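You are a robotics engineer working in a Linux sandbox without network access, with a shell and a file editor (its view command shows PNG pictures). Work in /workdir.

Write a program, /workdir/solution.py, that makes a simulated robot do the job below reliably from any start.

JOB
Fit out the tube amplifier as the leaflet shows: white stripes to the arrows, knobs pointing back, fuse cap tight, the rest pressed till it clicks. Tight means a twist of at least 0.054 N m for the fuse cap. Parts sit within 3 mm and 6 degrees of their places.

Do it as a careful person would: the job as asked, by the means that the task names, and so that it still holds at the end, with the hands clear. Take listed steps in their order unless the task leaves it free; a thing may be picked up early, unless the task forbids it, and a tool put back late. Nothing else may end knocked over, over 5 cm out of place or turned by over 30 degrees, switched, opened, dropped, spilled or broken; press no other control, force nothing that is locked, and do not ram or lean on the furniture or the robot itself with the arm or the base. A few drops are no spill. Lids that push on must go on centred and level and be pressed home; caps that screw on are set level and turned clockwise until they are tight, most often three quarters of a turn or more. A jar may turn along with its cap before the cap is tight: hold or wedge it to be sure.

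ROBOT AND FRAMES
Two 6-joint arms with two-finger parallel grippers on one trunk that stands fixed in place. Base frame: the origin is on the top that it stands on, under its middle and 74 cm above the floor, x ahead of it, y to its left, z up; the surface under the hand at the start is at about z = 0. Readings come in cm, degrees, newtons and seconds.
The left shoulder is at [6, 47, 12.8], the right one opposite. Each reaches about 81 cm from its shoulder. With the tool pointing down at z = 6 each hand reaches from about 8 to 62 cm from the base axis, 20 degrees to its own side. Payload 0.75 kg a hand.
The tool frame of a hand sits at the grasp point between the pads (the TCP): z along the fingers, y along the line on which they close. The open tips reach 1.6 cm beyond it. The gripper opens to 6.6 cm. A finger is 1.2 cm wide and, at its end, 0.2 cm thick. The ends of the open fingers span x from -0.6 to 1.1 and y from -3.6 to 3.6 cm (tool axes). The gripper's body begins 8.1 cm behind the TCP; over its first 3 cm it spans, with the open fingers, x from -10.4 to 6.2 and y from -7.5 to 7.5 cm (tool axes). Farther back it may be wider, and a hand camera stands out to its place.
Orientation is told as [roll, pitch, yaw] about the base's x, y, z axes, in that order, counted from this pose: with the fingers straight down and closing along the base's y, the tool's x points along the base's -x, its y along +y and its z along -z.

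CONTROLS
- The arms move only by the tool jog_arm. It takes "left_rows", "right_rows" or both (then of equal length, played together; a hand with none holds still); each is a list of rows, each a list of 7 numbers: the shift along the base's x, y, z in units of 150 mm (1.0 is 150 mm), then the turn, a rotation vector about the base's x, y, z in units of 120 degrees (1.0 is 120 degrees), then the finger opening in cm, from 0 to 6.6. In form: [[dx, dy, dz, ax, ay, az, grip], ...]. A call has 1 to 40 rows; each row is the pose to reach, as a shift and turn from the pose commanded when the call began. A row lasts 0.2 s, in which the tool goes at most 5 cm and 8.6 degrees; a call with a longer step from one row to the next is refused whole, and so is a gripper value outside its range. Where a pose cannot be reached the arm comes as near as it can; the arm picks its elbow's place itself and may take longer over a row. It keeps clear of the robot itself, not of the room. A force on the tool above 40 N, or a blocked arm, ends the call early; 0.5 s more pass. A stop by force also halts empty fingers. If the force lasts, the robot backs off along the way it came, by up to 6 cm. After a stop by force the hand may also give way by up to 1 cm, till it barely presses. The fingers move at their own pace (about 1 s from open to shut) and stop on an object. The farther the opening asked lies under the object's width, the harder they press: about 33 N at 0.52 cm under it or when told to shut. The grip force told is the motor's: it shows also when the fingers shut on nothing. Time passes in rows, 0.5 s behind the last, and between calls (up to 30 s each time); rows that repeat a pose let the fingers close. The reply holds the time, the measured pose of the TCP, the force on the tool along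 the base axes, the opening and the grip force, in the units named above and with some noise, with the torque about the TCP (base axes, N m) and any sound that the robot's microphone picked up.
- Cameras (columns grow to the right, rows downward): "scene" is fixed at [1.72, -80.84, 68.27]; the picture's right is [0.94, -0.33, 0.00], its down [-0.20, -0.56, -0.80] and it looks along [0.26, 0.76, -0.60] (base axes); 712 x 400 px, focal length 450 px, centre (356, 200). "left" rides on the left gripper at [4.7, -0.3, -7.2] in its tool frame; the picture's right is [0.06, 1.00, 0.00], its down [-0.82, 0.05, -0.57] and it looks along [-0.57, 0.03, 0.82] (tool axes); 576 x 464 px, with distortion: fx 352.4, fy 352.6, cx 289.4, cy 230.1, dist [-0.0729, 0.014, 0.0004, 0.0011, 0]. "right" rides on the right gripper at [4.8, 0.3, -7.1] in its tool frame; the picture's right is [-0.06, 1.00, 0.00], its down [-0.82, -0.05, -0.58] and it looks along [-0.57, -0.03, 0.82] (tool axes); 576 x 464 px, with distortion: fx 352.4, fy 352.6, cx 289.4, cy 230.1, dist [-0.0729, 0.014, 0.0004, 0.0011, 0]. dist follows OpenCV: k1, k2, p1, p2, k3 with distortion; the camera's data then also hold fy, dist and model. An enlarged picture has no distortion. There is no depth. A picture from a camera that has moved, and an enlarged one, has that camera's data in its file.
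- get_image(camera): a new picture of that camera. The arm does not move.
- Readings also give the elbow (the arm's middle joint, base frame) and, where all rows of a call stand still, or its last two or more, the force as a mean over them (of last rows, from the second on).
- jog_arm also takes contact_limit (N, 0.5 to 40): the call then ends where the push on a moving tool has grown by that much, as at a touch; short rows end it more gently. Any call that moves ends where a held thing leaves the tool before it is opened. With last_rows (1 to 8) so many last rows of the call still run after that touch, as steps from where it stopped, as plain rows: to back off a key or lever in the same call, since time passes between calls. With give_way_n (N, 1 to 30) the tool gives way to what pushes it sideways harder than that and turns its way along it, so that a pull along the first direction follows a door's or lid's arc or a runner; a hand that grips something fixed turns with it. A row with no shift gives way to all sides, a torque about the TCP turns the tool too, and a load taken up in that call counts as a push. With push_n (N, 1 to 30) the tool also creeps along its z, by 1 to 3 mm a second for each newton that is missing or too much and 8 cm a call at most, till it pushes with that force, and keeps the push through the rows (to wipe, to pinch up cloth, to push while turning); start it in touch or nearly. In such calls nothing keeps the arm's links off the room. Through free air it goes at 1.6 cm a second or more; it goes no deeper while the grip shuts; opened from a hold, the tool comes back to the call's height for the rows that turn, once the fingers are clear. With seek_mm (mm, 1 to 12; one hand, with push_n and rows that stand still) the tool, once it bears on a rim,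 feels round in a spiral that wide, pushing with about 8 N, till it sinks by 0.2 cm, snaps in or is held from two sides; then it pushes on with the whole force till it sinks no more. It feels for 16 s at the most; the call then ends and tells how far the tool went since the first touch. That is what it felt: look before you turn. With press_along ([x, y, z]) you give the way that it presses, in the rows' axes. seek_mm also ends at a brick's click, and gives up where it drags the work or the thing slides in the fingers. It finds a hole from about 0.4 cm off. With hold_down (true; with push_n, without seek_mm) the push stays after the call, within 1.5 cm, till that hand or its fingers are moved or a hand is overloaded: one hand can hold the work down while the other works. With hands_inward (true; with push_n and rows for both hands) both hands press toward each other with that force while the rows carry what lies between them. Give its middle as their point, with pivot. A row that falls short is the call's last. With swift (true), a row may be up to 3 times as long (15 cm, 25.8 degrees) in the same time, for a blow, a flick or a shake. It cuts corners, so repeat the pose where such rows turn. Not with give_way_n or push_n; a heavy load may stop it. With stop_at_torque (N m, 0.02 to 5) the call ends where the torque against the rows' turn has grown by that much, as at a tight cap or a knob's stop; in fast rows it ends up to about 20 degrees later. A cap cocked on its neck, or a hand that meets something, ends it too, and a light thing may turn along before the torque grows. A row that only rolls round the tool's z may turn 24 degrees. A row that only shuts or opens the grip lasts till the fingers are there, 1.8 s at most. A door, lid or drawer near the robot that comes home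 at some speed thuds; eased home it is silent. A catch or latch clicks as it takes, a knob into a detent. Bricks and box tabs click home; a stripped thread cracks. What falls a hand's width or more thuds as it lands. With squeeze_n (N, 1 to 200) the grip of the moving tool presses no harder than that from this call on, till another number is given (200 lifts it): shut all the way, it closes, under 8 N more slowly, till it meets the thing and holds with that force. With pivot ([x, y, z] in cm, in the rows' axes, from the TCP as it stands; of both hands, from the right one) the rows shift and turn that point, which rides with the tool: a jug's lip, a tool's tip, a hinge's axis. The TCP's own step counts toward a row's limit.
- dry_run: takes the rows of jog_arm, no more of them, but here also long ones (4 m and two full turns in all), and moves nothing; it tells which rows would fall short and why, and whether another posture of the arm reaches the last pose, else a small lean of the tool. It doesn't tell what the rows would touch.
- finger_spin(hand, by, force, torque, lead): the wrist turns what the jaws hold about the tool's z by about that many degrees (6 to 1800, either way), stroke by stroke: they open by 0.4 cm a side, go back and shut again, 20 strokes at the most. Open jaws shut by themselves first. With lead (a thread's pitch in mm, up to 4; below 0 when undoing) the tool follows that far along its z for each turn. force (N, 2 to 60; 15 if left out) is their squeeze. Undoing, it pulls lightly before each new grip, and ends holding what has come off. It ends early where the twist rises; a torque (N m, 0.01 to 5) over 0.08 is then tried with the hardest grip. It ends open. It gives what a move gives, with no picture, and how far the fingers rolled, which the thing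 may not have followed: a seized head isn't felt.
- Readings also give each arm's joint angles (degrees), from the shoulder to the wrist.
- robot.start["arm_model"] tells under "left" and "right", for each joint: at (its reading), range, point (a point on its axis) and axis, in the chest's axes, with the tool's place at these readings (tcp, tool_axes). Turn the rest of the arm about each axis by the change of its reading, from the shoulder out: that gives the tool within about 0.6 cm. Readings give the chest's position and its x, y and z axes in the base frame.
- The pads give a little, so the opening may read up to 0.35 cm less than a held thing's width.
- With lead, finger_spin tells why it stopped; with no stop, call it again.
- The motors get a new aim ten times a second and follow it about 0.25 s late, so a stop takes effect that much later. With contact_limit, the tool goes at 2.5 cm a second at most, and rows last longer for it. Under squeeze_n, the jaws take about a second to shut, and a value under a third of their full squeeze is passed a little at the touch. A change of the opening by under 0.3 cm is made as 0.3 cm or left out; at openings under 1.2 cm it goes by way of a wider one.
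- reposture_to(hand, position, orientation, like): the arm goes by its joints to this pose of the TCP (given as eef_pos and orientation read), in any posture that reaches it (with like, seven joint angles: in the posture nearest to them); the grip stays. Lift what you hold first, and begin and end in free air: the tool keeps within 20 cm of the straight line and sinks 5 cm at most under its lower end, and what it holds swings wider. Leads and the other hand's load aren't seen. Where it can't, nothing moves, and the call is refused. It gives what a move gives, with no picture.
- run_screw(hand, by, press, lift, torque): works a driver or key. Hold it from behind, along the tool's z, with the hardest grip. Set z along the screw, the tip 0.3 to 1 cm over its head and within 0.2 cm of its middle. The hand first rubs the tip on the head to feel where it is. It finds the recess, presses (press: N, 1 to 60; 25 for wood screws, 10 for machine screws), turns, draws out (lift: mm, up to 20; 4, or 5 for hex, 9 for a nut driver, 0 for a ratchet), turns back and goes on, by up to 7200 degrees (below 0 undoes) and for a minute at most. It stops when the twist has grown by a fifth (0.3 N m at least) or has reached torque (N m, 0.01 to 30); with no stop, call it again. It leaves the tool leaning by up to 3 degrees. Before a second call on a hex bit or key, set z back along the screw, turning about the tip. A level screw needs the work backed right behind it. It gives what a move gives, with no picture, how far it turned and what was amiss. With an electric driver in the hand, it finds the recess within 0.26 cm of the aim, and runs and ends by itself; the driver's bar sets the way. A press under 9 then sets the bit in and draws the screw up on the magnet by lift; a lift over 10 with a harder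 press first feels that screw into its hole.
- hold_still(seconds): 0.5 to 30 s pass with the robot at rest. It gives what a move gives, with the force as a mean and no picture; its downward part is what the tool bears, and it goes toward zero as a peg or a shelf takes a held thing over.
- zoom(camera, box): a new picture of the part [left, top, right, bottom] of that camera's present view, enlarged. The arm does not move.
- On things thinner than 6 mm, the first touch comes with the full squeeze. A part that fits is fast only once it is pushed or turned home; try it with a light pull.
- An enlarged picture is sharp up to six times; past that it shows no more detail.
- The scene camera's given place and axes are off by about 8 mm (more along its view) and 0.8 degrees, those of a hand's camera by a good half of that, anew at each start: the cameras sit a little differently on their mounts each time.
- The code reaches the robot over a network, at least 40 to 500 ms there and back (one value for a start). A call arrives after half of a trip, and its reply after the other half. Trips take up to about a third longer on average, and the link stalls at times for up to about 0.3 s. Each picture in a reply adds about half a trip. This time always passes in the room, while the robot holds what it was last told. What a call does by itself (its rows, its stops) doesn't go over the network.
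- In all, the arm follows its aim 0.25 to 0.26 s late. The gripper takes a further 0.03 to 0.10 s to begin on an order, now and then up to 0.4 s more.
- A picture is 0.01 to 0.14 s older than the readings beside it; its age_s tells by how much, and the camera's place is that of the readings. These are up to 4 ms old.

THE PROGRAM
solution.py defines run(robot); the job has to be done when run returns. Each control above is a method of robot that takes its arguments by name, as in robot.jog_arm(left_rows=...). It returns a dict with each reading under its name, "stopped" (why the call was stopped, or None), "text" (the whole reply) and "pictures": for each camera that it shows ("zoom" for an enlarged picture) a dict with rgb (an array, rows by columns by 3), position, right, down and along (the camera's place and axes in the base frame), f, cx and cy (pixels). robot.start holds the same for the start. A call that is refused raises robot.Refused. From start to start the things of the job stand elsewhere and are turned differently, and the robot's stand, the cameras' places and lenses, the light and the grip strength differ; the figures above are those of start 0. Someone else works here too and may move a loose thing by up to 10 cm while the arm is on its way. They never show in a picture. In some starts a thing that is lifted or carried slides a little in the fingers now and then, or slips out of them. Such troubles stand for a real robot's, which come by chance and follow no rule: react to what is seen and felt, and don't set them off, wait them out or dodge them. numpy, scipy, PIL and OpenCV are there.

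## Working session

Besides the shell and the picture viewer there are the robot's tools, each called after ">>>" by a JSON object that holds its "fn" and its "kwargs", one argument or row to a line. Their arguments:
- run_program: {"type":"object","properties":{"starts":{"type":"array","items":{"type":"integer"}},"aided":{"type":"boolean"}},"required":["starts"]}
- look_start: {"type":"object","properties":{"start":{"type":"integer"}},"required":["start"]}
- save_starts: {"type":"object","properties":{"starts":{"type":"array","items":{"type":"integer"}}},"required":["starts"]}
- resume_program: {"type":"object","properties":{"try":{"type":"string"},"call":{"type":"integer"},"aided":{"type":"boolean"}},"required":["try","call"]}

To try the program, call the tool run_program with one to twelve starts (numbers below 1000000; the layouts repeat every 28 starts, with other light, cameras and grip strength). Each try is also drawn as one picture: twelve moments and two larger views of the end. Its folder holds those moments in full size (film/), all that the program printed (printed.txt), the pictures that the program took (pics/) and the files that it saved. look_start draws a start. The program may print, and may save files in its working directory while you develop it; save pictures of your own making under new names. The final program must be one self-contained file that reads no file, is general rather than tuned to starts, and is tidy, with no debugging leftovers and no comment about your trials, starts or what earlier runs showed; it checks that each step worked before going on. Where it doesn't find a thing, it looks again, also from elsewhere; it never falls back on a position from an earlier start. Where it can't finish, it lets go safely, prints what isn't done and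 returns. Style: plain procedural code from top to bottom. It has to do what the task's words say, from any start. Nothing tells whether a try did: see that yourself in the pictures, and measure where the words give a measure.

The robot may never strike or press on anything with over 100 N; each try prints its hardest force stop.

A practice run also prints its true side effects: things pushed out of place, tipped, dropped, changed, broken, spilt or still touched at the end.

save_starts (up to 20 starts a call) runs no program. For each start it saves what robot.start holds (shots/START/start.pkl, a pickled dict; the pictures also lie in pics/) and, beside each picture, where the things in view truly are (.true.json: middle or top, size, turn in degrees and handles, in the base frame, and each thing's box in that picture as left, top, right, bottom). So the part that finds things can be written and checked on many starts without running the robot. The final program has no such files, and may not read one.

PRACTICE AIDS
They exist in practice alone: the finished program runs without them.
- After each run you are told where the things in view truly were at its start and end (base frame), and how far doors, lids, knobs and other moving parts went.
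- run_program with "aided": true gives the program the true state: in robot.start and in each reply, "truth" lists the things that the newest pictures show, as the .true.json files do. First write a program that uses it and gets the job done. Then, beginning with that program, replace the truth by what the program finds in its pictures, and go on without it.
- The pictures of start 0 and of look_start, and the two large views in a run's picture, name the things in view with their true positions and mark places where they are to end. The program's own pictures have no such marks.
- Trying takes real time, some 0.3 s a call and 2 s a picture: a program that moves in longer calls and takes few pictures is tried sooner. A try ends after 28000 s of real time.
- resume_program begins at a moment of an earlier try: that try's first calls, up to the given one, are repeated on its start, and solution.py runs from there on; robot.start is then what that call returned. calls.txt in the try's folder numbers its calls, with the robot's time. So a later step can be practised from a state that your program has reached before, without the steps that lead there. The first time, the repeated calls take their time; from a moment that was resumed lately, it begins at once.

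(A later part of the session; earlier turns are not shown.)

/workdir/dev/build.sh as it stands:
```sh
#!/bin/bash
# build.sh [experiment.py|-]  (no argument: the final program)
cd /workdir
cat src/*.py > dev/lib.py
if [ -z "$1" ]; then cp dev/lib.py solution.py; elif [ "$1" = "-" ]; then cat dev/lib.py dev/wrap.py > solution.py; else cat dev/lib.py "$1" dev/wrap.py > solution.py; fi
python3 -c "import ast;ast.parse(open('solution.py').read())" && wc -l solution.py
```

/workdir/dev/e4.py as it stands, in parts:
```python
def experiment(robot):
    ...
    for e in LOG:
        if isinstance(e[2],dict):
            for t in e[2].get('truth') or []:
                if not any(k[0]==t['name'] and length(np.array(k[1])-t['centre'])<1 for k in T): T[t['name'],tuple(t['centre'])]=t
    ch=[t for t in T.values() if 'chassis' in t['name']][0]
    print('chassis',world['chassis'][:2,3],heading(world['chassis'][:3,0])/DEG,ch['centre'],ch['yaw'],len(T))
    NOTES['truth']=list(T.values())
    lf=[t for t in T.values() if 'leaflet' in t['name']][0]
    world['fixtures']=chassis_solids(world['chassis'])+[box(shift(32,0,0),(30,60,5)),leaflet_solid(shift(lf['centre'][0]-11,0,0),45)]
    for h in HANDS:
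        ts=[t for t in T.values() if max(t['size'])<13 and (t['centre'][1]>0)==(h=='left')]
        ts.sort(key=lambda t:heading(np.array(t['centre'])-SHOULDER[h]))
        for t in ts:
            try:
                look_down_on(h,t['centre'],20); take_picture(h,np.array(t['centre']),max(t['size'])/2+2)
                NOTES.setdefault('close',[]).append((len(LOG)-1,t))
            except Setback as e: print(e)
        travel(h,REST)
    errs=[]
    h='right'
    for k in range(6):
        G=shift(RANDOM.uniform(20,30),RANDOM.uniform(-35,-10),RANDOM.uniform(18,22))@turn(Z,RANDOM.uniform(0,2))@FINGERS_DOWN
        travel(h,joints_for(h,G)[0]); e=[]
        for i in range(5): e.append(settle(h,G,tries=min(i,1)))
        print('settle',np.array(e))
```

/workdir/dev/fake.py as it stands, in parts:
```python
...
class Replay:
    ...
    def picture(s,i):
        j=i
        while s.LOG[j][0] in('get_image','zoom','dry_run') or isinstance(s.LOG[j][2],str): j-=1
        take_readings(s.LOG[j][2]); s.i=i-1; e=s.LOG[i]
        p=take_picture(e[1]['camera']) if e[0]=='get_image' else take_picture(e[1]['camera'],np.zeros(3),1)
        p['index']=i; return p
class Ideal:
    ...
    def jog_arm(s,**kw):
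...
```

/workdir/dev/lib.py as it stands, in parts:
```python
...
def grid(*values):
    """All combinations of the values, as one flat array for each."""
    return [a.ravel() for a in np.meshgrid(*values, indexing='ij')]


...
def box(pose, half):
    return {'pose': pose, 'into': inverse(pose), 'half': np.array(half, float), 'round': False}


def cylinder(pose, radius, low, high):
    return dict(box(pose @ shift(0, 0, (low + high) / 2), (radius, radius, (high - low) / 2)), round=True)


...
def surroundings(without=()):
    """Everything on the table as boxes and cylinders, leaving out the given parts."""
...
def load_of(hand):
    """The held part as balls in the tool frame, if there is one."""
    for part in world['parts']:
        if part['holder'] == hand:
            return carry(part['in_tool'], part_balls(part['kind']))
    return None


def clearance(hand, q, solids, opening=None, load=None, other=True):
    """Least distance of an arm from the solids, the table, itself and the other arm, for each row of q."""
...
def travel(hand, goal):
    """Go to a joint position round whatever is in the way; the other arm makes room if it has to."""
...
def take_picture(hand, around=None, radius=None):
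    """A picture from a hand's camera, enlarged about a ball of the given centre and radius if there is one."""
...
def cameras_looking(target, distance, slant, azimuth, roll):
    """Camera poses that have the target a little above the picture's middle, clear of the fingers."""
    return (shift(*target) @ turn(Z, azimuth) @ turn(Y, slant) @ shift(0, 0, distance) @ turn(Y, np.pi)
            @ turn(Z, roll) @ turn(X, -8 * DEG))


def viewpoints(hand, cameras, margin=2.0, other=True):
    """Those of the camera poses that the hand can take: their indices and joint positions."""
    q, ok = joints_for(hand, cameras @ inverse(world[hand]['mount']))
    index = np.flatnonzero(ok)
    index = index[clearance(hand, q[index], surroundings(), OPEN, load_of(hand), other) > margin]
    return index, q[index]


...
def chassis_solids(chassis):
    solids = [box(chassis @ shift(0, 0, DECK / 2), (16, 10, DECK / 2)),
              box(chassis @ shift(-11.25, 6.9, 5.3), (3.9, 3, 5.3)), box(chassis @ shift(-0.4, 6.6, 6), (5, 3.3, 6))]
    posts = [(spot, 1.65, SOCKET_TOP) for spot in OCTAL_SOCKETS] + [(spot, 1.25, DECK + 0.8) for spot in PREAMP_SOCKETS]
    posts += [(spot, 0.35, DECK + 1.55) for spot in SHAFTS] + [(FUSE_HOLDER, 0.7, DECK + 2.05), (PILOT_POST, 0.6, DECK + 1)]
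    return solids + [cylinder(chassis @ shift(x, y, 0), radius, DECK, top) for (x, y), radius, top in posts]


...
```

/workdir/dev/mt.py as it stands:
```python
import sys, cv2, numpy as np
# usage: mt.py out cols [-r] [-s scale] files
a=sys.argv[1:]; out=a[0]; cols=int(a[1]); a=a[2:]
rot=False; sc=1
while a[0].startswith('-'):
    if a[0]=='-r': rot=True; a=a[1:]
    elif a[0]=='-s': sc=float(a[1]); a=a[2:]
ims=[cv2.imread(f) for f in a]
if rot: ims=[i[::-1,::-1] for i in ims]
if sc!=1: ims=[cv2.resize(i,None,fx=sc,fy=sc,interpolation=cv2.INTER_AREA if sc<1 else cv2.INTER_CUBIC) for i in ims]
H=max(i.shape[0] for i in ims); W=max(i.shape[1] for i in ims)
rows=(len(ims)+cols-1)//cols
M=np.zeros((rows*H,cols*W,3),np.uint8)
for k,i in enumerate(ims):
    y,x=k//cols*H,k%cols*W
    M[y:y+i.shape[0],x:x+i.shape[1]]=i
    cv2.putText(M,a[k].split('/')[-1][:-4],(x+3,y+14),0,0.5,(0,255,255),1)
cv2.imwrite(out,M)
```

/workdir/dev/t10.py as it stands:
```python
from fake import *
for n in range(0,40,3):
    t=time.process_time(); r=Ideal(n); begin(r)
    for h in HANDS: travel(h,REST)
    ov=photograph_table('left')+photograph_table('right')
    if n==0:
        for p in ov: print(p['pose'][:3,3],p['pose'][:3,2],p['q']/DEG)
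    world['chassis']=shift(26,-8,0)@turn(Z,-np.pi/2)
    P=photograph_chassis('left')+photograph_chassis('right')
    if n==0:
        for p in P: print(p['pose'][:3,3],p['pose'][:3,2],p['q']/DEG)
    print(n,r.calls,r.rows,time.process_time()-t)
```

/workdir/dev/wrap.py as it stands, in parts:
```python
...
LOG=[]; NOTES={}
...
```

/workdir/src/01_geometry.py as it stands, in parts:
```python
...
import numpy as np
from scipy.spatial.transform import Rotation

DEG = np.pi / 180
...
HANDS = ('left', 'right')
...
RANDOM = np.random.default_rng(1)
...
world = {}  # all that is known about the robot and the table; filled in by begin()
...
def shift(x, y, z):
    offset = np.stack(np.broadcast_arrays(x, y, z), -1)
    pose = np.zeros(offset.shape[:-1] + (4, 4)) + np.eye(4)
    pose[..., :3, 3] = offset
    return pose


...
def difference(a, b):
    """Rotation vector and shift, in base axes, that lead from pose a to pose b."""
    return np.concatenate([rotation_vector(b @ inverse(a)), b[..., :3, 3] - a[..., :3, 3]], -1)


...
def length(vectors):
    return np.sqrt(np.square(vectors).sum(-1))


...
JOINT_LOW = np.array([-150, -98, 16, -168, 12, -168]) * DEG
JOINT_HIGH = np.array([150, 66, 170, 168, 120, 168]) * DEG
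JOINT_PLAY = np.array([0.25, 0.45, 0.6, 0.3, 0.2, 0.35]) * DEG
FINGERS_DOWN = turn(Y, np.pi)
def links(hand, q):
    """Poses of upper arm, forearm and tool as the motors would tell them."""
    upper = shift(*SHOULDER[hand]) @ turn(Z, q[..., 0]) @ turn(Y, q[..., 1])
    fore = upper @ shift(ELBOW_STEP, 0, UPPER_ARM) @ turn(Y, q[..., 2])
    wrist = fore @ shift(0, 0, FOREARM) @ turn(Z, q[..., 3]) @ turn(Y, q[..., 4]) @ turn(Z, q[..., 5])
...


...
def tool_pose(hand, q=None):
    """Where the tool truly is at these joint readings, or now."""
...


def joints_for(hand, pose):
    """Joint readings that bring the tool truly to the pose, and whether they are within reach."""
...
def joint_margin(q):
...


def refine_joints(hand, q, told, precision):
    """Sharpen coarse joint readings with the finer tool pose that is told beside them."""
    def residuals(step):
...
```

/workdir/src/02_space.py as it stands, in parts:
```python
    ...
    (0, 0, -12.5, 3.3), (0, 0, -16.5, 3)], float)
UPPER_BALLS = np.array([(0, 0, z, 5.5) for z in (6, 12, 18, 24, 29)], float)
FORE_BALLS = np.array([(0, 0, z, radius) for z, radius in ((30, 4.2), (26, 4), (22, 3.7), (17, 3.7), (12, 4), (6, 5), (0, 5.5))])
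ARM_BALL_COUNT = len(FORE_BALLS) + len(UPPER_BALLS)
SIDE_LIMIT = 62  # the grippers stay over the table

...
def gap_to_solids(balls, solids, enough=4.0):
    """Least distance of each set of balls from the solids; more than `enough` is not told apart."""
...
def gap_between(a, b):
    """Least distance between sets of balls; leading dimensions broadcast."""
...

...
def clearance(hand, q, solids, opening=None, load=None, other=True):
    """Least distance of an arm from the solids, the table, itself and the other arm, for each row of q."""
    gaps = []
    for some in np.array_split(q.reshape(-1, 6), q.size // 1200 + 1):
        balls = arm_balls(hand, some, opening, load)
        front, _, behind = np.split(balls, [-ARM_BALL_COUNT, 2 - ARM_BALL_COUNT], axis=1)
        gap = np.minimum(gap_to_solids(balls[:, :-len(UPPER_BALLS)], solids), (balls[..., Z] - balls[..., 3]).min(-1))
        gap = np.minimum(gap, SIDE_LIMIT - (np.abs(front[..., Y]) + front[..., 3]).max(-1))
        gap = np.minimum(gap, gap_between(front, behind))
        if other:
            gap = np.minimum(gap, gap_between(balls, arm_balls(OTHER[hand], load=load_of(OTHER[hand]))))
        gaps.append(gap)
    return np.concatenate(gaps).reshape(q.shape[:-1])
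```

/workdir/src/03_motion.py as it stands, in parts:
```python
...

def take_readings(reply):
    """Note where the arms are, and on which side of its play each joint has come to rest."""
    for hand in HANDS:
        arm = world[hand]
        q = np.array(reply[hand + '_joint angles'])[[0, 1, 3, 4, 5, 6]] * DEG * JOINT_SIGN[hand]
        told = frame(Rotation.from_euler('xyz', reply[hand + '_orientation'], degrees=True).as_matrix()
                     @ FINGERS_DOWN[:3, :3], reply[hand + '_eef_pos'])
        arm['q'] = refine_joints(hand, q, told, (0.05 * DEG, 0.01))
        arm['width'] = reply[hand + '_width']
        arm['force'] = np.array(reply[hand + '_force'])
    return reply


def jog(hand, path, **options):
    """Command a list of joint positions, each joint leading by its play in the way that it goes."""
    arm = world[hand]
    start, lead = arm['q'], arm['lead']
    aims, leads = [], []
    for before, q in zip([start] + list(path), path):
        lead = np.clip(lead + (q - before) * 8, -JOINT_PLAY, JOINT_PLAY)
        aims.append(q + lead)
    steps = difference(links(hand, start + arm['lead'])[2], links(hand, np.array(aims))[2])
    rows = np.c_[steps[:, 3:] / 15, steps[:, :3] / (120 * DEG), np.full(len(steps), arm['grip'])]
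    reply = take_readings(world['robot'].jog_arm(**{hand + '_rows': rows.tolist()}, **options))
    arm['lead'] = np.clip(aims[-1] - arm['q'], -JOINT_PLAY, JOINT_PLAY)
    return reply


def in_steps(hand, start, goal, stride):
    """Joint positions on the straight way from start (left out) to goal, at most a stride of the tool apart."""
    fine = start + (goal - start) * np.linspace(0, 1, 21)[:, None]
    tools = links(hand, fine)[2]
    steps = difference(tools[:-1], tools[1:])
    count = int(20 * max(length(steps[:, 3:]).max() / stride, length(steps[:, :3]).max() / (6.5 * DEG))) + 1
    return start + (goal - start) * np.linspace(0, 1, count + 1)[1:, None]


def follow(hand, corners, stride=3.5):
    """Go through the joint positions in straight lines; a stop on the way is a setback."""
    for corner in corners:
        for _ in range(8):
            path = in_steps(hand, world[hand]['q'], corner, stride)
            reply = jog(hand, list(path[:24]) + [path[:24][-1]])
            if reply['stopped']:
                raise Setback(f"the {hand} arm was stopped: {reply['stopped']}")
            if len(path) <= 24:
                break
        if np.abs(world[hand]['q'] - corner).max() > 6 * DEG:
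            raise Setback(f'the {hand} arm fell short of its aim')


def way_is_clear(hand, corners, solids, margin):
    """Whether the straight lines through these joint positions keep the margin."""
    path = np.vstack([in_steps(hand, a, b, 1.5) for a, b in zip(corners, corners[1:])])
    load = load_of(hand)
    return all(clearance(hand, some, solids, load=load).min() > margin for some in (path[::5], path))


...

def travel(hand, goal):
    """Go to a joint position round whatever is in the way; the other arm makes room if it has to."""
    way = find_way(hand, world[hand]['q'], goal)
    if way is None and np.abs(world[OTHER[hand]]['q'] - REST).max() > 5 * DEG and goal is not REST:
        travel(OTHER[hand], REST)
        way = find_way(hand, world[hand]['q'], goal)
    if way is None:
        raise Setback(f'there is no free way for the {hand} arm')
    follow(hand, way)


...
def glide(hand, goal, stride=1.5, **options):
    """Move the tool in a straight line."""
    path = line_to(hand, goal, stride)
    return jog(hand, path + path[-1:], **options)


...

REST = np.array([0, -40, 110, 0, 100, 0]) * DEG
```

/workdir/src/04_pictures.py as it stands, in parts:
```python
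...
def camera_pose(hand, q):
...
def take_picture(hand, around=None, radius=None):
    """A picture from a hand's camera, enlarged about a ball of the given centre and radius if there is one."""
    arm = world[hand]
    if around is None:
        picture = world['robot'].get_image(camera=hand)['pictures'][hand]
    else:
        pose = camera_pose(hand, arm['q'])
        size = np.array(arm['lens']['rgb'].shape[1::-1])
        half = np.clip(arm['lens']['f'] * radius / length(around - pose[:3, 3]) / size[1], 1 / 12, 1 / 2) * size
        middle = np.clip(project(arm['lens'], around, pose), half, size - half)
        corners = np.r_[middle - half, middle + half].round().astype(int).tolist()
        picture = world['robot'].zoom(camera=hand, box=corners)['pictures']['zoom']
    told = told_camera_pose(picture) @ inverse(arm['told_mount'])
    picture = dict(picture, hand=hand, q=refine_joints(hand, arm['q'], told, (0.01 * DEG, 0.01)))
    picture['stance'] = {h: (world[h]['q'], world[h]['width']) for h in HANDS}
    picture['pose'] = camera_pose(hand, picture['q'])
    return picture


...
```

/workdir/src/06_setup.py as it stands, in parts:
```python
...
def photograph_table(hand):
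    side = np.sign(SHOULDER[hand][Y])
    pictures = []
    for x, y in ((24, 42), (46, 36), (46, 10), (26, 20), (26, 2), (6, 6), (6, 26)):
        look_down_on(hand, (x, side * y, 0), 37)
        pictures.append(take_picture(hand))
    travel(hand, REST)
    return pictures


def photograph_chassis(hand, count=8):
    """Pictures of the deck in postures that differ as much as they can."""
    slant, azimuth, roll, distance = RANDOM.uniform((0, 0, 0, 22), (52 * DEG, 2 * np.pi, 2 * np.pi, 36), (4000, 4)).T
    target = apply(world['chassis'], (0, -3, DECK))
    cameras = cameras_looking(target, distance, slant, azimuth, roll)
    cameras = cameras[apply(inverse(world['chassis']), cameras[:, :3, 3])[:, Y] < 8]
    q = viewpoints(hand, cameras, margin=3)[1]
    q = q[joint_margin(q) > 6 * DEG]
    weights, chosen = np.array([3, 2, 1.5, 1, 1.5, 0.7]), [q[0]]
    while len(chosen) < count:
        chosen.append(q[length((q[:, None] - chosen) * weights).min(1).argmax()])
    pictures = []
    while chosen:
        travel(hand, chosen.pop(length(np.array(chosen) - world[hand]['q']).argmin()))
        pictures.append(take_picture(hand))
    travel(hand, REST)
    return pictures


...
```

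```bash
cd /workdir && python3 - <<'E'
p='src/03_motion.py'; s=open(p).read()
a=s.index('def jog('); b=s.index('def in_steps')
s=s[:a]+'''def command_for(hand, q, lead):
    """The pose to command so that the soft joints, sagging under the arm's weight, come to rest at q."""
    fore = q[..., 1] + q[..., 2]
    hand_reach = np.sin(fore) * np.cos(q[..., 4]) + np.cos(fore) * np.sin(q[..., 4]) * np.cos(q[..., 3])
    elbow = 0.55 * np.sin(fore) + 0.11 * hand_reach
    sag = np.zeros(q.shape)
    sag[..., 1], sag[..., 2] = elbow + np.sin(q[..., 1] + 0.2), elbow
    return links(hand, q + lead - sag * DEG)[2]


def jog(hand, path, **options):
    """Command a list of joint positions, each joint leading by its play in the way that it goes."""
    arm = world[hand]
    leads = [arm['lead']]
    for step in np.diff([arm['q']] + list(path), axis=0):
        leads.append(np.clip(leads[-1] + 8 * step, -JOINT_PLAY, JOINT_PLAY))
    steps = difference(command_for(hand, arm['q'], arm['lead']), command_for(hand, np.array(path), leads[1:]))
    rows = np.c_[steps[:, 3:] / 15, steps[:, :3] / (120 * DEG), np.full(len(steps), arm['grip'])]
    reply = take_readings(world['robot'].jog_arm(**{hand + '_rows': rows.tolist()}, **options))
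    arm['lead'] = np.clip(path[-1] + leads[-1] - arm['q'], -JOINT_PLAY, JOINT_PLAY) * (not reply['stopped'])
    return reply


'''+s[b:]
s=s.replace("reply = jog(hand, list(path[:24]) + [path[:24][-1]])","reply = jog(hand, list(path[:24]) + [path[:24][-1]] * REST_ROWS)")
s=s.replace("""        if np.abs(world[hand]['q'] - corner).max() > 6 * DEG:
""","""        off = difference(tool_pose(hand), tool_pose(hand, corner))
        if length(off[:3]) > 8 * DEG or length(off[3:]) > 3.5:
""")
s=s.replace("return jog(hand, path + path[-1:], **options)","return jog(hand, path + path[-1:] * REST_ROWS, **options)")
s=s.replace("""

REST = np.array([0, -40, 110, 0, 100, 0]) * DEG
""","")
s=s.replace("def take_readings(reply):","""REST = np.array([0, -40, 110, 0, 100, 0]) * DEG
REST_ROWS = 4  # rows that the joints need to creep to their aim


def take_readings(reply):""").replace("Note where the arms are, and on which side of its play each joint has come to rest.","Note where the arms are.")
open(p,'w').write(s)
p='src/01_geometry.py'; s=open(p).read()
s=s.replace("[0.25, 0.45, 0.6, 0.3, 0.2, 0.35]","[0.22, 0.5, 0.45, 0.15, 0.13, 0.3]")
open(p,'w').write(s)
p='src/02_space.py'; s=open(p).read()
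s=s.replace("SIDE_LIMIT = 62  # the grippers stay over the table","TABLE_LEFT, TABLE_BACK = 59, 72  # walls may stand right behind these edges")
s=s.replace("""        gap = np.minimum(gap_to_solids(balls[:, :-len(UPPER_BALLS)], solids), (balls[..., Z] - balls[..., 3]).min(-1))
        gap = np.minimum(gap, SIDE_LIMIT - (np.abs(front[..., Y]) + front[..., 3]).max(-1))
        gap = np.minimum(gap, gap_between(front, behind))
""","""        walls = np.minimum(np.minimum(TABLE_BACK - balls[..., X], TABLE_LEFT - balls[..., Y]), balls[..., Z])
        gap = np.minimum(gap_to_solids(balls[:, :-len(UPPER_BALLS)], solids), (walls - balls[..., 3]).min(-1))
        gap = np.minimum(gap, gap_between(front, behind))
""")
s=s.replace("UPPER_BALLS = np.array([(0, 0, z, 5.5) for z in (6, 12, 18, 24, 29)], float)","UPPER_BALLS = np.array([(0, 0, z, 4) for z in (5, 11, 17, 23, 29)], float)")
open(p,'w').write(s)
p='src/04_pictures.py'; s=open(p).read()
s=s.replace("""    picture = dict(picture, hand=hand, q=refine_joints(hand, arm['q'], told, (0.01 * DEG, 0.01)))
    picture['stance'] = {h: (world[h]['q'], world[h]['width']) for h in HANDS}
    picture['pose'] = camera_pose(hand, picture['q'])
    return picture
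""","""    arm['q'] = refine_joints(hand, arm['q'], told, (0.01 * DEG, 0.01))
    return dict(picture, hand=hand, q=arm['q'], pose=camera_pose(hand, arm['q']),
                stance={h: (world[h]['q'], world[h]['width']) for h in HANDS})
""")
open(p,'w').write(s)
p='src/06_setup.py'; s=open(p).read()
s=s.replace("(6, 6), (6, 26))","(6, 4), (8, 22))")
s=s.replace("q = q[joint_margin(q) > 6 * DEG]","q = q[(joint_margin(q) > 6 * DEG) & (q[:, 4] > 25 * DEG)]")
open(p,'w').write(s)
E
dev/build.sh dev/e4.py && cd dev && python3 t10.py | sed -n '1,7p;31,50p'
```

```text
868 solution.py
[24.15 42.17 36.43] [-0.11  0.07 -0.99] [  10.01  -47.55  121.53  -21.16   88.48 -129.7 ]
[45.76 35.79 37.38] [-0.03  0.13 -0.99] [  -2.6     1.29   81.12  -25.08   86.06 -109.14]
[45.68  9.98 37.42] [-0.02  0.13 -0.99] [ -35.34   25.06   47.08  -19.09   87.73 -134.32]
[25.63 19.95 36.47] [ 0.07  0.13 -0.99] [-36.97 -10.8   95.97 -25.86  89.43 -98.71]
[25.88  1.87 37.05] [ 0.05  0.12 -0.99] [ -55.98   16.38   61.24  -23.38   87.98 -119.5 ]
[ 5.68  4.4  37.03] [ 0.12  0.07 -0.99] [ -77.31    6.01   75.58  -25.68   90.24 -104.99]
[17.07 13.39 34.37] [-0.24  0.37 -0.9 ] [ -60.57  -11.26   97.69  -20.89   89.82 -146.8 ]
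0 41 663 0.999755947
3 41 687 0.8558936070000001
6 44 695 1.079021789Traceback (most recent call last):
  File "/workdir/dev/t10.py", line 9, in <module>
    P=photograph_chassis('left')+photograph_chassis('right')
      ~~~~~~~~~~~~~~~~~~^^^^^^^^
  File "/workdir/dev/lib.py", line 778, in photograph_chassis
    travel(hand, chosen.pop(length(np.array(chosen) - world[hand]['q']).argmin()))
    ~~~~~~^^^^^^^^^^^^^^^^^^^^^^^^^^^^^^^^^^^^^^^^^^^^^^^^^^^^^^^^^^^^^^^^^^^^^^^^
  File "/workdir/dev/lib.py", line 395, in travel
    raise Setback(f'there is no free way for the {hand} arm')
lib.Setback: there is no free way for the left arm
```

```bash
cd /workdir && python3 - <<'E'
p='src/03_motion.py'; s=open(p).read()
a=s.index('def way_is_clear('); b=s.index('def travel')
s=s[:a]+'''def way_is_clear(hand, start, goal, solids, margin):
    path, load = in_steps(hand, start, goal, 1.2), load_of(hand)
    return all(clearance(hand, some, solids, load=load).min() > margin for some in (path[len(path) // 12::6], path))


def find_way(hand, start, goal, margin=1.5):
    """Corners of a free way between two joint positions, through a roadmap whose edges are tried when needed."""
    solids, load, ends = surroundings(), load_of(hand), np.array([start, goal])
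    margins = np.minimum(margin, 0.8 * clearance(hand, ends, solids, load=load) - 0.02)
    if way_is_clear(hand, start, goal, solids, margin if margins.min() < margin else margins.min()):
        return [goal]
    tools = tool_pose(hand, ends)[:, None]
    steps = np.array([2, 5, 10, 16])
    escapes = np.concatenate([shift(0, 0, steps) @ tools, tools @ shift(0, 0, -steps)], 1).reshape(-1, 4, 4)
    escapes, ok = joints_for(hand, escapes)
    share, spread = RANDOM.uniform(0, 1, (300, 1)).round(1), RANDOM.uniform(5, 40, (300, 1)) * DEG
    scatter = start + share * (goal - start) + spread * RANDOM.normal([0, -0.4, -0.2, 0, 0, 0], 0.7, (300, 6))
    nodes = np.vstack([escapes[ok], np.clip(scatter, JOINT_LOW, JOINT_HIGH)])
    nodes = np.vstack([ends, nodes[clearance(hand, nodes, solids, load=load) > margin + 0.2]])
    margins = np.r_[margins, np.full(len(nodes) - 2, margin)]
    cost = length((nodes[:, None] - nodes) * [2, 2, 1.5, 0.7, 0.7, 0.5]) ** 1.4 + 0.15
    tried = np.zeros(cost.shape, bool)
    for _ in range(150):
        before, route = dijkstra(cost, indices=1, return_predecessors=True)[1], [0]
        while route[-1] > -1 and route[-1] != 1:
            route.append(before[route[-1]])
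        if route[-1] != 1:
            break
        for a, b in zip(route, route[1:]):
            if not tried[a, b] and not way_is_clear(hand, nodes[a], nodes[b], solids, min(margins[a], margins[b])):
                cost[a, b] = cost[b, a] = np.inf
                break
            tried[a, b] = True
        else:
            return list(nodes[route[1:]])
    return None


'''+s[b:]
s=s.replace("margin if margins.min() < margin else margins.min()","margin")
open(p,'w').write(s)
p='src/01_geometry.py'; s=open(p).read()
s=s.replace("from scipy.spatial","from scipy.sparse.csgraph import dijkstra\nfrom scipy.spatial")
open(p,'w').write(s)
E
dev/build.sh dev/e4.py && cd dev && python3 t10.py | sed -n '31,50p'
```

```text
882 solution.py
0 66 810 1.324668167
3 69 803 1.412029567
6 77 888 1.4273786690000003
9 77 864 1.4296073800000002
12 69 819 1.500540204
15 69 797 1.3768809209999997
18 68 794 1.3576844230000003
21 59 760 1.303178311
24 62 778 1.3700847960000004
27 67 804 1.2527837220000002
30 65 768 1.362411347
33 65 772 1.3984658010000004
36 74 821 1.4298917519999996
39 71 815 1.5615162439999999
```

```bash
cd /workdir && python3 - <<'E'
p='src/03_motion.py'; s=open(p).read()
s=s.replace("""            return list(nodes[route[1:]])
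    return None
""","""            return shortened(hand, list(nodes[route]), solids, margin)
    return None


def shortened(hand, corners, solids, margin):
    \"\"\"The corners after the first, without those that can be cut.\"\"\"
    kept = corners[:1]
    for corner, after in zip(corners[1:], corners[2:]):
        if not way_is_clear(hand, kept[-1], after, solids, margin):
            kept.append(corner)
    return kept[1:] + corners[-1:]
""")
open(p,'w').write(s)
E
dev/build.sh dev/e4.py && cd dev && python3 t10.py | sed -n '31,36p'
```

```text
891 solution.py
0 52 743 1.4233363749999999
3 52 734 1.3804825800000002
6 55 790 1.5192168359999996
9 51 738 1.5896257140000003
12 51 736 1.366136151
15 52 717 1.4552375630000007
```

>>> {"fn": "run_program", "kwargs": {
  "starts": [0,3],
  "aided": true
}}

```text
start 0: the program ran to its end; ended at 323 s after 148 calls; force stops 0; side effects: none; picture: runs/013_start0/film.png
truly, at the start (base frame, cm): amplifier chassis middle [26.2, -7.9, 5.9], turned -90.0 degrees; filter capacitor middle [3.2, 14.8, 1.8], turned 171.0 degrees; brown-based rectifier tube middle [29.6, 37.3, 2.1], turned -75.0 degrees; black-based power tube middle [44.5, 12.7, 1.6], turned 1.0 degrees; black-based power tube middle [43.8, -3.6, 1.6], turned -173.0 degrees; small preamp tube middle [23.8, 42.3, 1.0], turned 7.0 degrees; small preamp tube middle [42.8, 29.4, 1.0], turned 47.0 degrees; tube shield middle [27.4, -33.0, 1.4], turned 84.0 degrees; tube shield middle [37.3, -44.6, 1.4], turned -74.0 degrees; fuse cap middle [18.7, -37.1, 1.4], turned 50.0 degrees; pilot lamp jewel middle [4.3, -12.3, 0.9], turned 55.0 degrees; pointer knob middle [41.9, -19.4, 1.0], turned 128.0 degrees; pointer knob middle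 [17.4, -30.4, 1.0], turned -108.0 degrees; drilled tube block middle [29.0, 24.5, 1.0], turned -90.0 degrees; amplifier leaflet middle [59.9, -2.6, 13.3], turned -89.0 degrees
truly, at the end (base frame, cm): amplifier chassis middle [26.2, -7.9, 5.9], turned -90.0 degrees; brown-based rectifier tube middle [29.6, 37.3, 2.1], turned -75.0 degrees; black-based power tube middle [44.5, 12.7, 1.6], turned 1.0 degrees; black-based power tube middle [43.8, -3.6, 1.6], turned -173.0 degrees; small preamp tube middle [23.8, 42.3, 1.0], turned 7.0 degrees; small preamp tube middle [42.8, 29.4, 1.0], turned 47.0 degrees; tube shield middle [27.4, -33.0, 1.4], turned 84.0 degrees; tube shield middle [37.3, -44.6, 1.4], turned -74.0 degrees; fuse cap middle [18.7, -37.1, 1.4], turned 50.0 degrees; pilot lamp jewel middle [4.3, -12.3, 0.9], turned 55.0 degrees; pointer knob middle [41.9, -19.4, 1.0], turned 128.0 degrees; pointer knob middle [17.4, -30.4, 1.0], turned -108.0 degrees; drilled tube block middle [29.0, 24.5, 1.0], turned -90.0 degrees; amplifier leaflet middle [59.9, -2.6, 13.3], turned -89.0 degrees
calibrated on 25 pictures to 0.30 px
chassis [25.69 -7.78] -89.9926704901371 [26.2, -7.9, 5.9] -90.0 16
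settle [0.28 0.11 0.1  0.07 0.15]
settle [0.2  0.13 0.12 0.09 0.08]
settle [0.32 0.2  0.21 0.17 0.19]
settle [0.17 0.12 0.14 0.18 0.12]
settle [0.08 0.11 0.16 0.07 0.07]
settle [0.11 0.11 0.18 0.1  0.11]
calls 149 cpu 10

start 3: the program ran to its end; ended at 286 s after 140 calls; force stops 0; side effects: none; picture: runs/013_start3/film.png
truly, at the start (base frame, cm): amplifier chassis middle [33.3, -12.3, 5.9], turned -179.0 degrees; glass fuse middle [26.5, 19.5, 2.0], turned -90.0 degrees; filter capacitor middle [55.4, 11.8, 1.8], turned -40.0 degrees; brown-based rectifier tube middle [43.7, 4.7, 2.1], turned 92.0 degrees; black-based power tube middle [23.4, 5.6, 1.6], turned 39.0 degrees; black-based power tube middle [47.5, 25.3, 1.6], turned 16.0 degrees; small preamp tube middle [24.7, 31.5, 1.0], turned 67.0 degrees; small preamp tube middle [32.3, 29.9, 1.0], turned 14.0 degrees; tube shield middle [29.4, -36.5, 1.4], turned 141.0 degrees; tube shield middle [34.9, -27.8, 1.4], turned 12.0 degrees; fuse cap middle [49.3, -45.1, 1.4], turned -161.0 degrees; pilot lamp jewel middle [36.8, -43.8, 0.9], turned -8.0 degrees; pointer knob middle [23.0, -27.3, 1.0], turned 12.0 degrees; pointer knob middle [44.7, -34.7, 1.0], turned -62.0 degrees; drilled tube block middle [34.0, 19.5, 1.0], turned -90.0 degrees; amplifier leaflet middle [65.9, -16.6, 13.3], turned -95.0 degrees
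truly, at the end (base frame, cm): amplifier chassis middle [33.3, -12.3, 5.9], turned -179.0 degrees; glass fuse middle [26.5, 19.5, 2.0], turned -90.0 degrees; filter capacitor middle [55.4, 11.8, 1.8], turned -40.0 degrees; brown-based rectifier tube middle [43.7, 4.7, 2.1], turned 92.0 degrees; black-based power tube middle [23.4, 5.6, 1.6], turned 39.0 degrees; black-based power tube middle [47.5, 25.3, 1.6], turned 16.0 degrees; small preamp tube middle [24.7, 31.5, 1.0], turned 67.0 degrees; small preamp tube middle [32.3, 29.9, 1.0], turned 14.0 degrees; tube shield middle [29.4, -36.5, 1.4], turned 141.0 degrees; tube shield middle [34.9, -27.8, 1.4], turned 12.0 degrees; fuse cap middle [49.3, -45.1, 1.4], turned -161.0 degrees; pilot lamp jewel middle [36.8, -43.8, 0.9], turned -8.0 degrees; pointer knob middle [23.0, -27.3, 1.0], turned 12.0 degrees; pointer knob middle [44.7, -34.7, 1.0], turned -62.0 degrees; amplifier leaflet middle [65.9, -16.6, 13.3], turned -95.0 degrees; drilled tube block middle [34.0, 19.5, 1.0], turned -90.0 degrees
calibrated on 22 pictures to 0.28 px
chassis [ 33.33 -12.07] -178.60660808515706 [33.3, -12.3, 5.9] -179.0 16
settle [0.24 0.15 0.06 0.06 0.06]
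settle [0.56 0.11 0.24 0.2  0.11]
settle [0.11 0.09 0.16 0.08 0.07]
settle [0.12 0.07 0.07 0.04 0.04]
settle [0.09 0.11 0.14 0.12 0.16]
settle [0.1  0.1  0.06 0.14 0.06]
calls 141 cpu 9
```

```bash
cd /workdir/dev && F=$(ls ../runs/013_start0/pics/*zoom.png); python3 mt.py ../view/a.png 4 -s 0.75 $F; python3 mt.py ../view/b.png 4 -s 0.6 $(ls ../runs/013_start3/pics/*t.png | grep -v 000_ | head -14 | sed -n '1,7p;12p')
```

```text
(no output)
```

View /workdir/view/a.png

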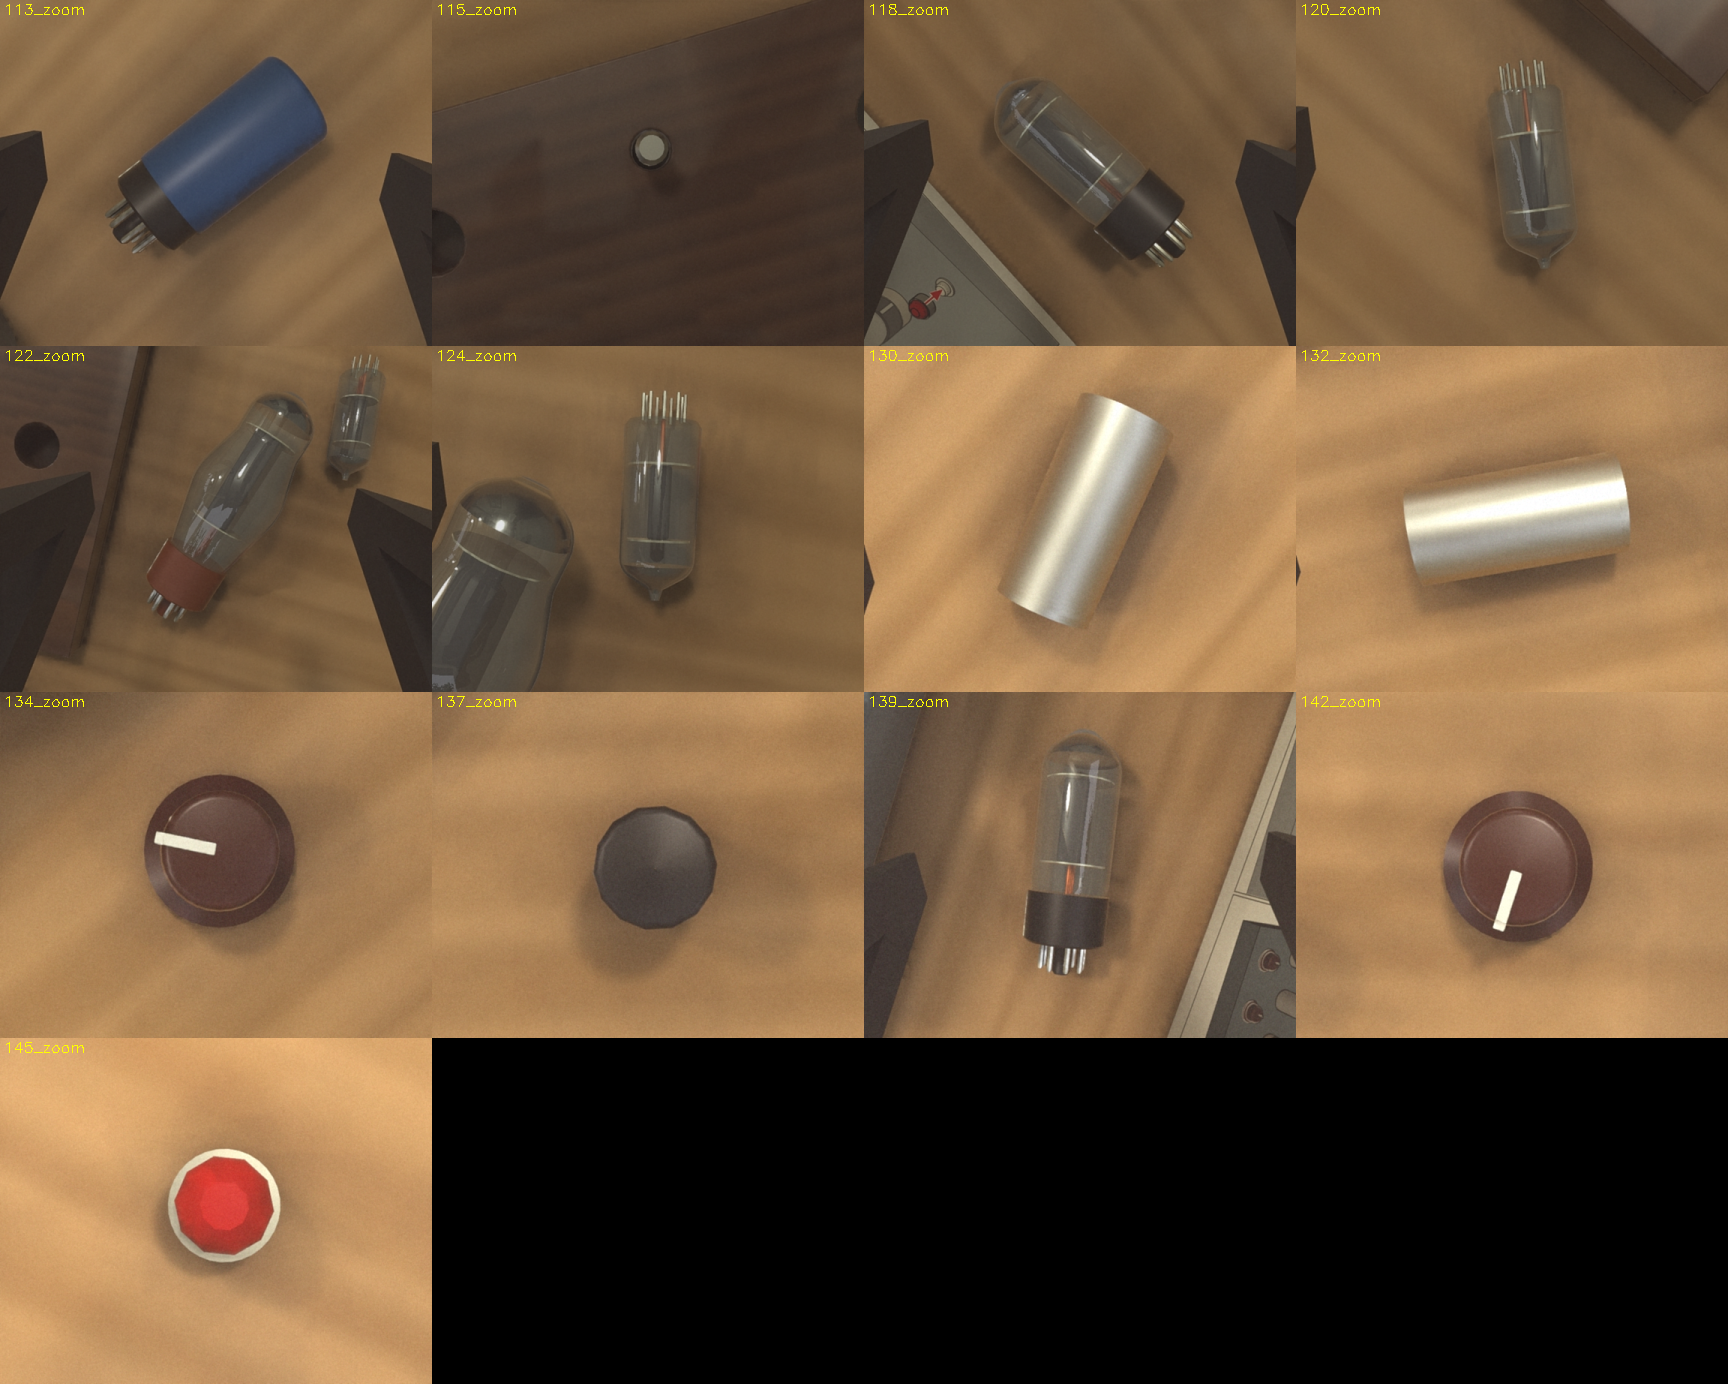

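View /workdir/view/b.png

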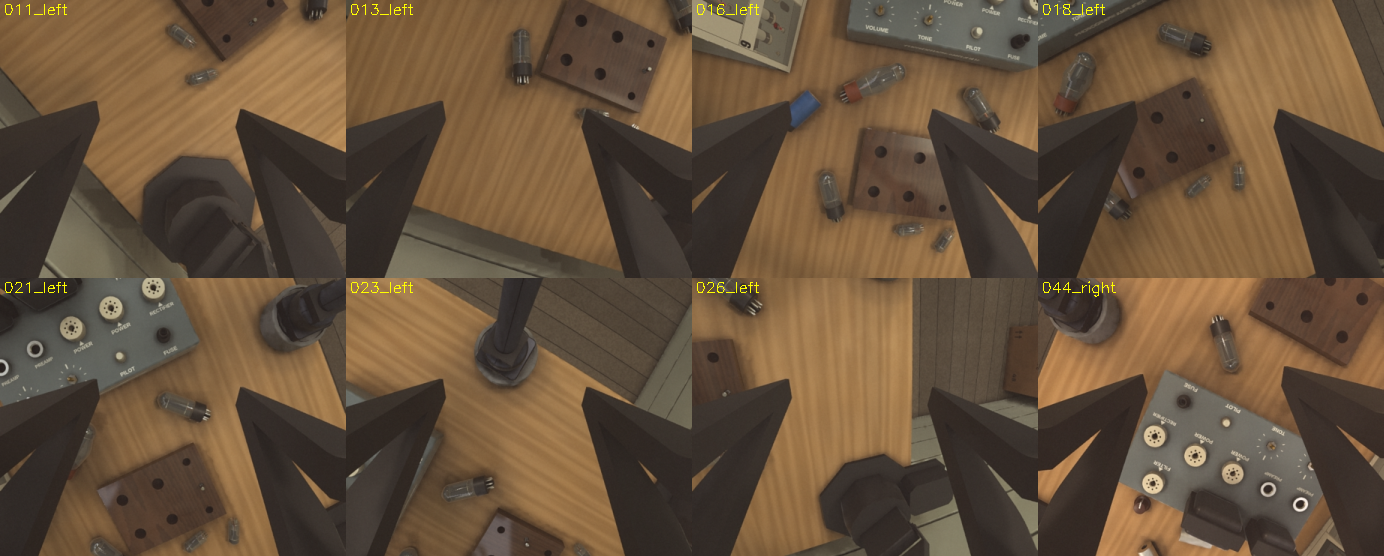

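```bash
cd /workdir && python3 - <<'E'
p='dev/e4.py'; s=open(p).read()
s=s[:s.index("    errs=[]")]
s=s.replace("""                NOTES.setdefault('close',[]).append((len(LOG)-1,t))
""","""                NOTES.setdefault('close',[]).append((len(LOG)-1,t))
                sl,az,ro=grid(np.array([35,45,55])*DEG,np.arange(0,360,20)*DEG,np.arange(0,360,20)*DEG)
                ix,q=viewpoints(h,cameras_looking(t['centre'],22,sl,az,ro))
                cam=camera_pose(h,q)[:,:3,3]; pts=np.array(t['centre'])+(cam-t['centre'])[:,None]*np.linspace(.1,1,12)[:,None]
                ok=gap_to_solids(np.concatenate([pts,0*pts[...,:1]],-1),chassis_solids(world['chassis']))>1
                if ok.any():
                    ix,q=ix[ok],q[ok]; travel(h,q[np.argmin(length(q-world[h]['q'])-3*sl[ix])]); take_picture(h,np.array(t['centre']),max(t['size'])/2+2)
                    NOTES.setdefault('oblique',[]).append((len(LOG)-1,t))
""").replace("box(shift(32,0,0),(30,60,5))","box(shift(32,0,0),(30,60,5))]+[cylinder(shift(*t['centre']),3,-6,6) for t in T.values() if t['tilt']<30 and 5<t['size'][2]<12.5 and t['size'][0]<5]+[box(shift(0,0,0),(1,1,1))")
open(p,'w').write(s)
E
dev/build.sh dev/e4.py
```

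```text
891 solution.py
```

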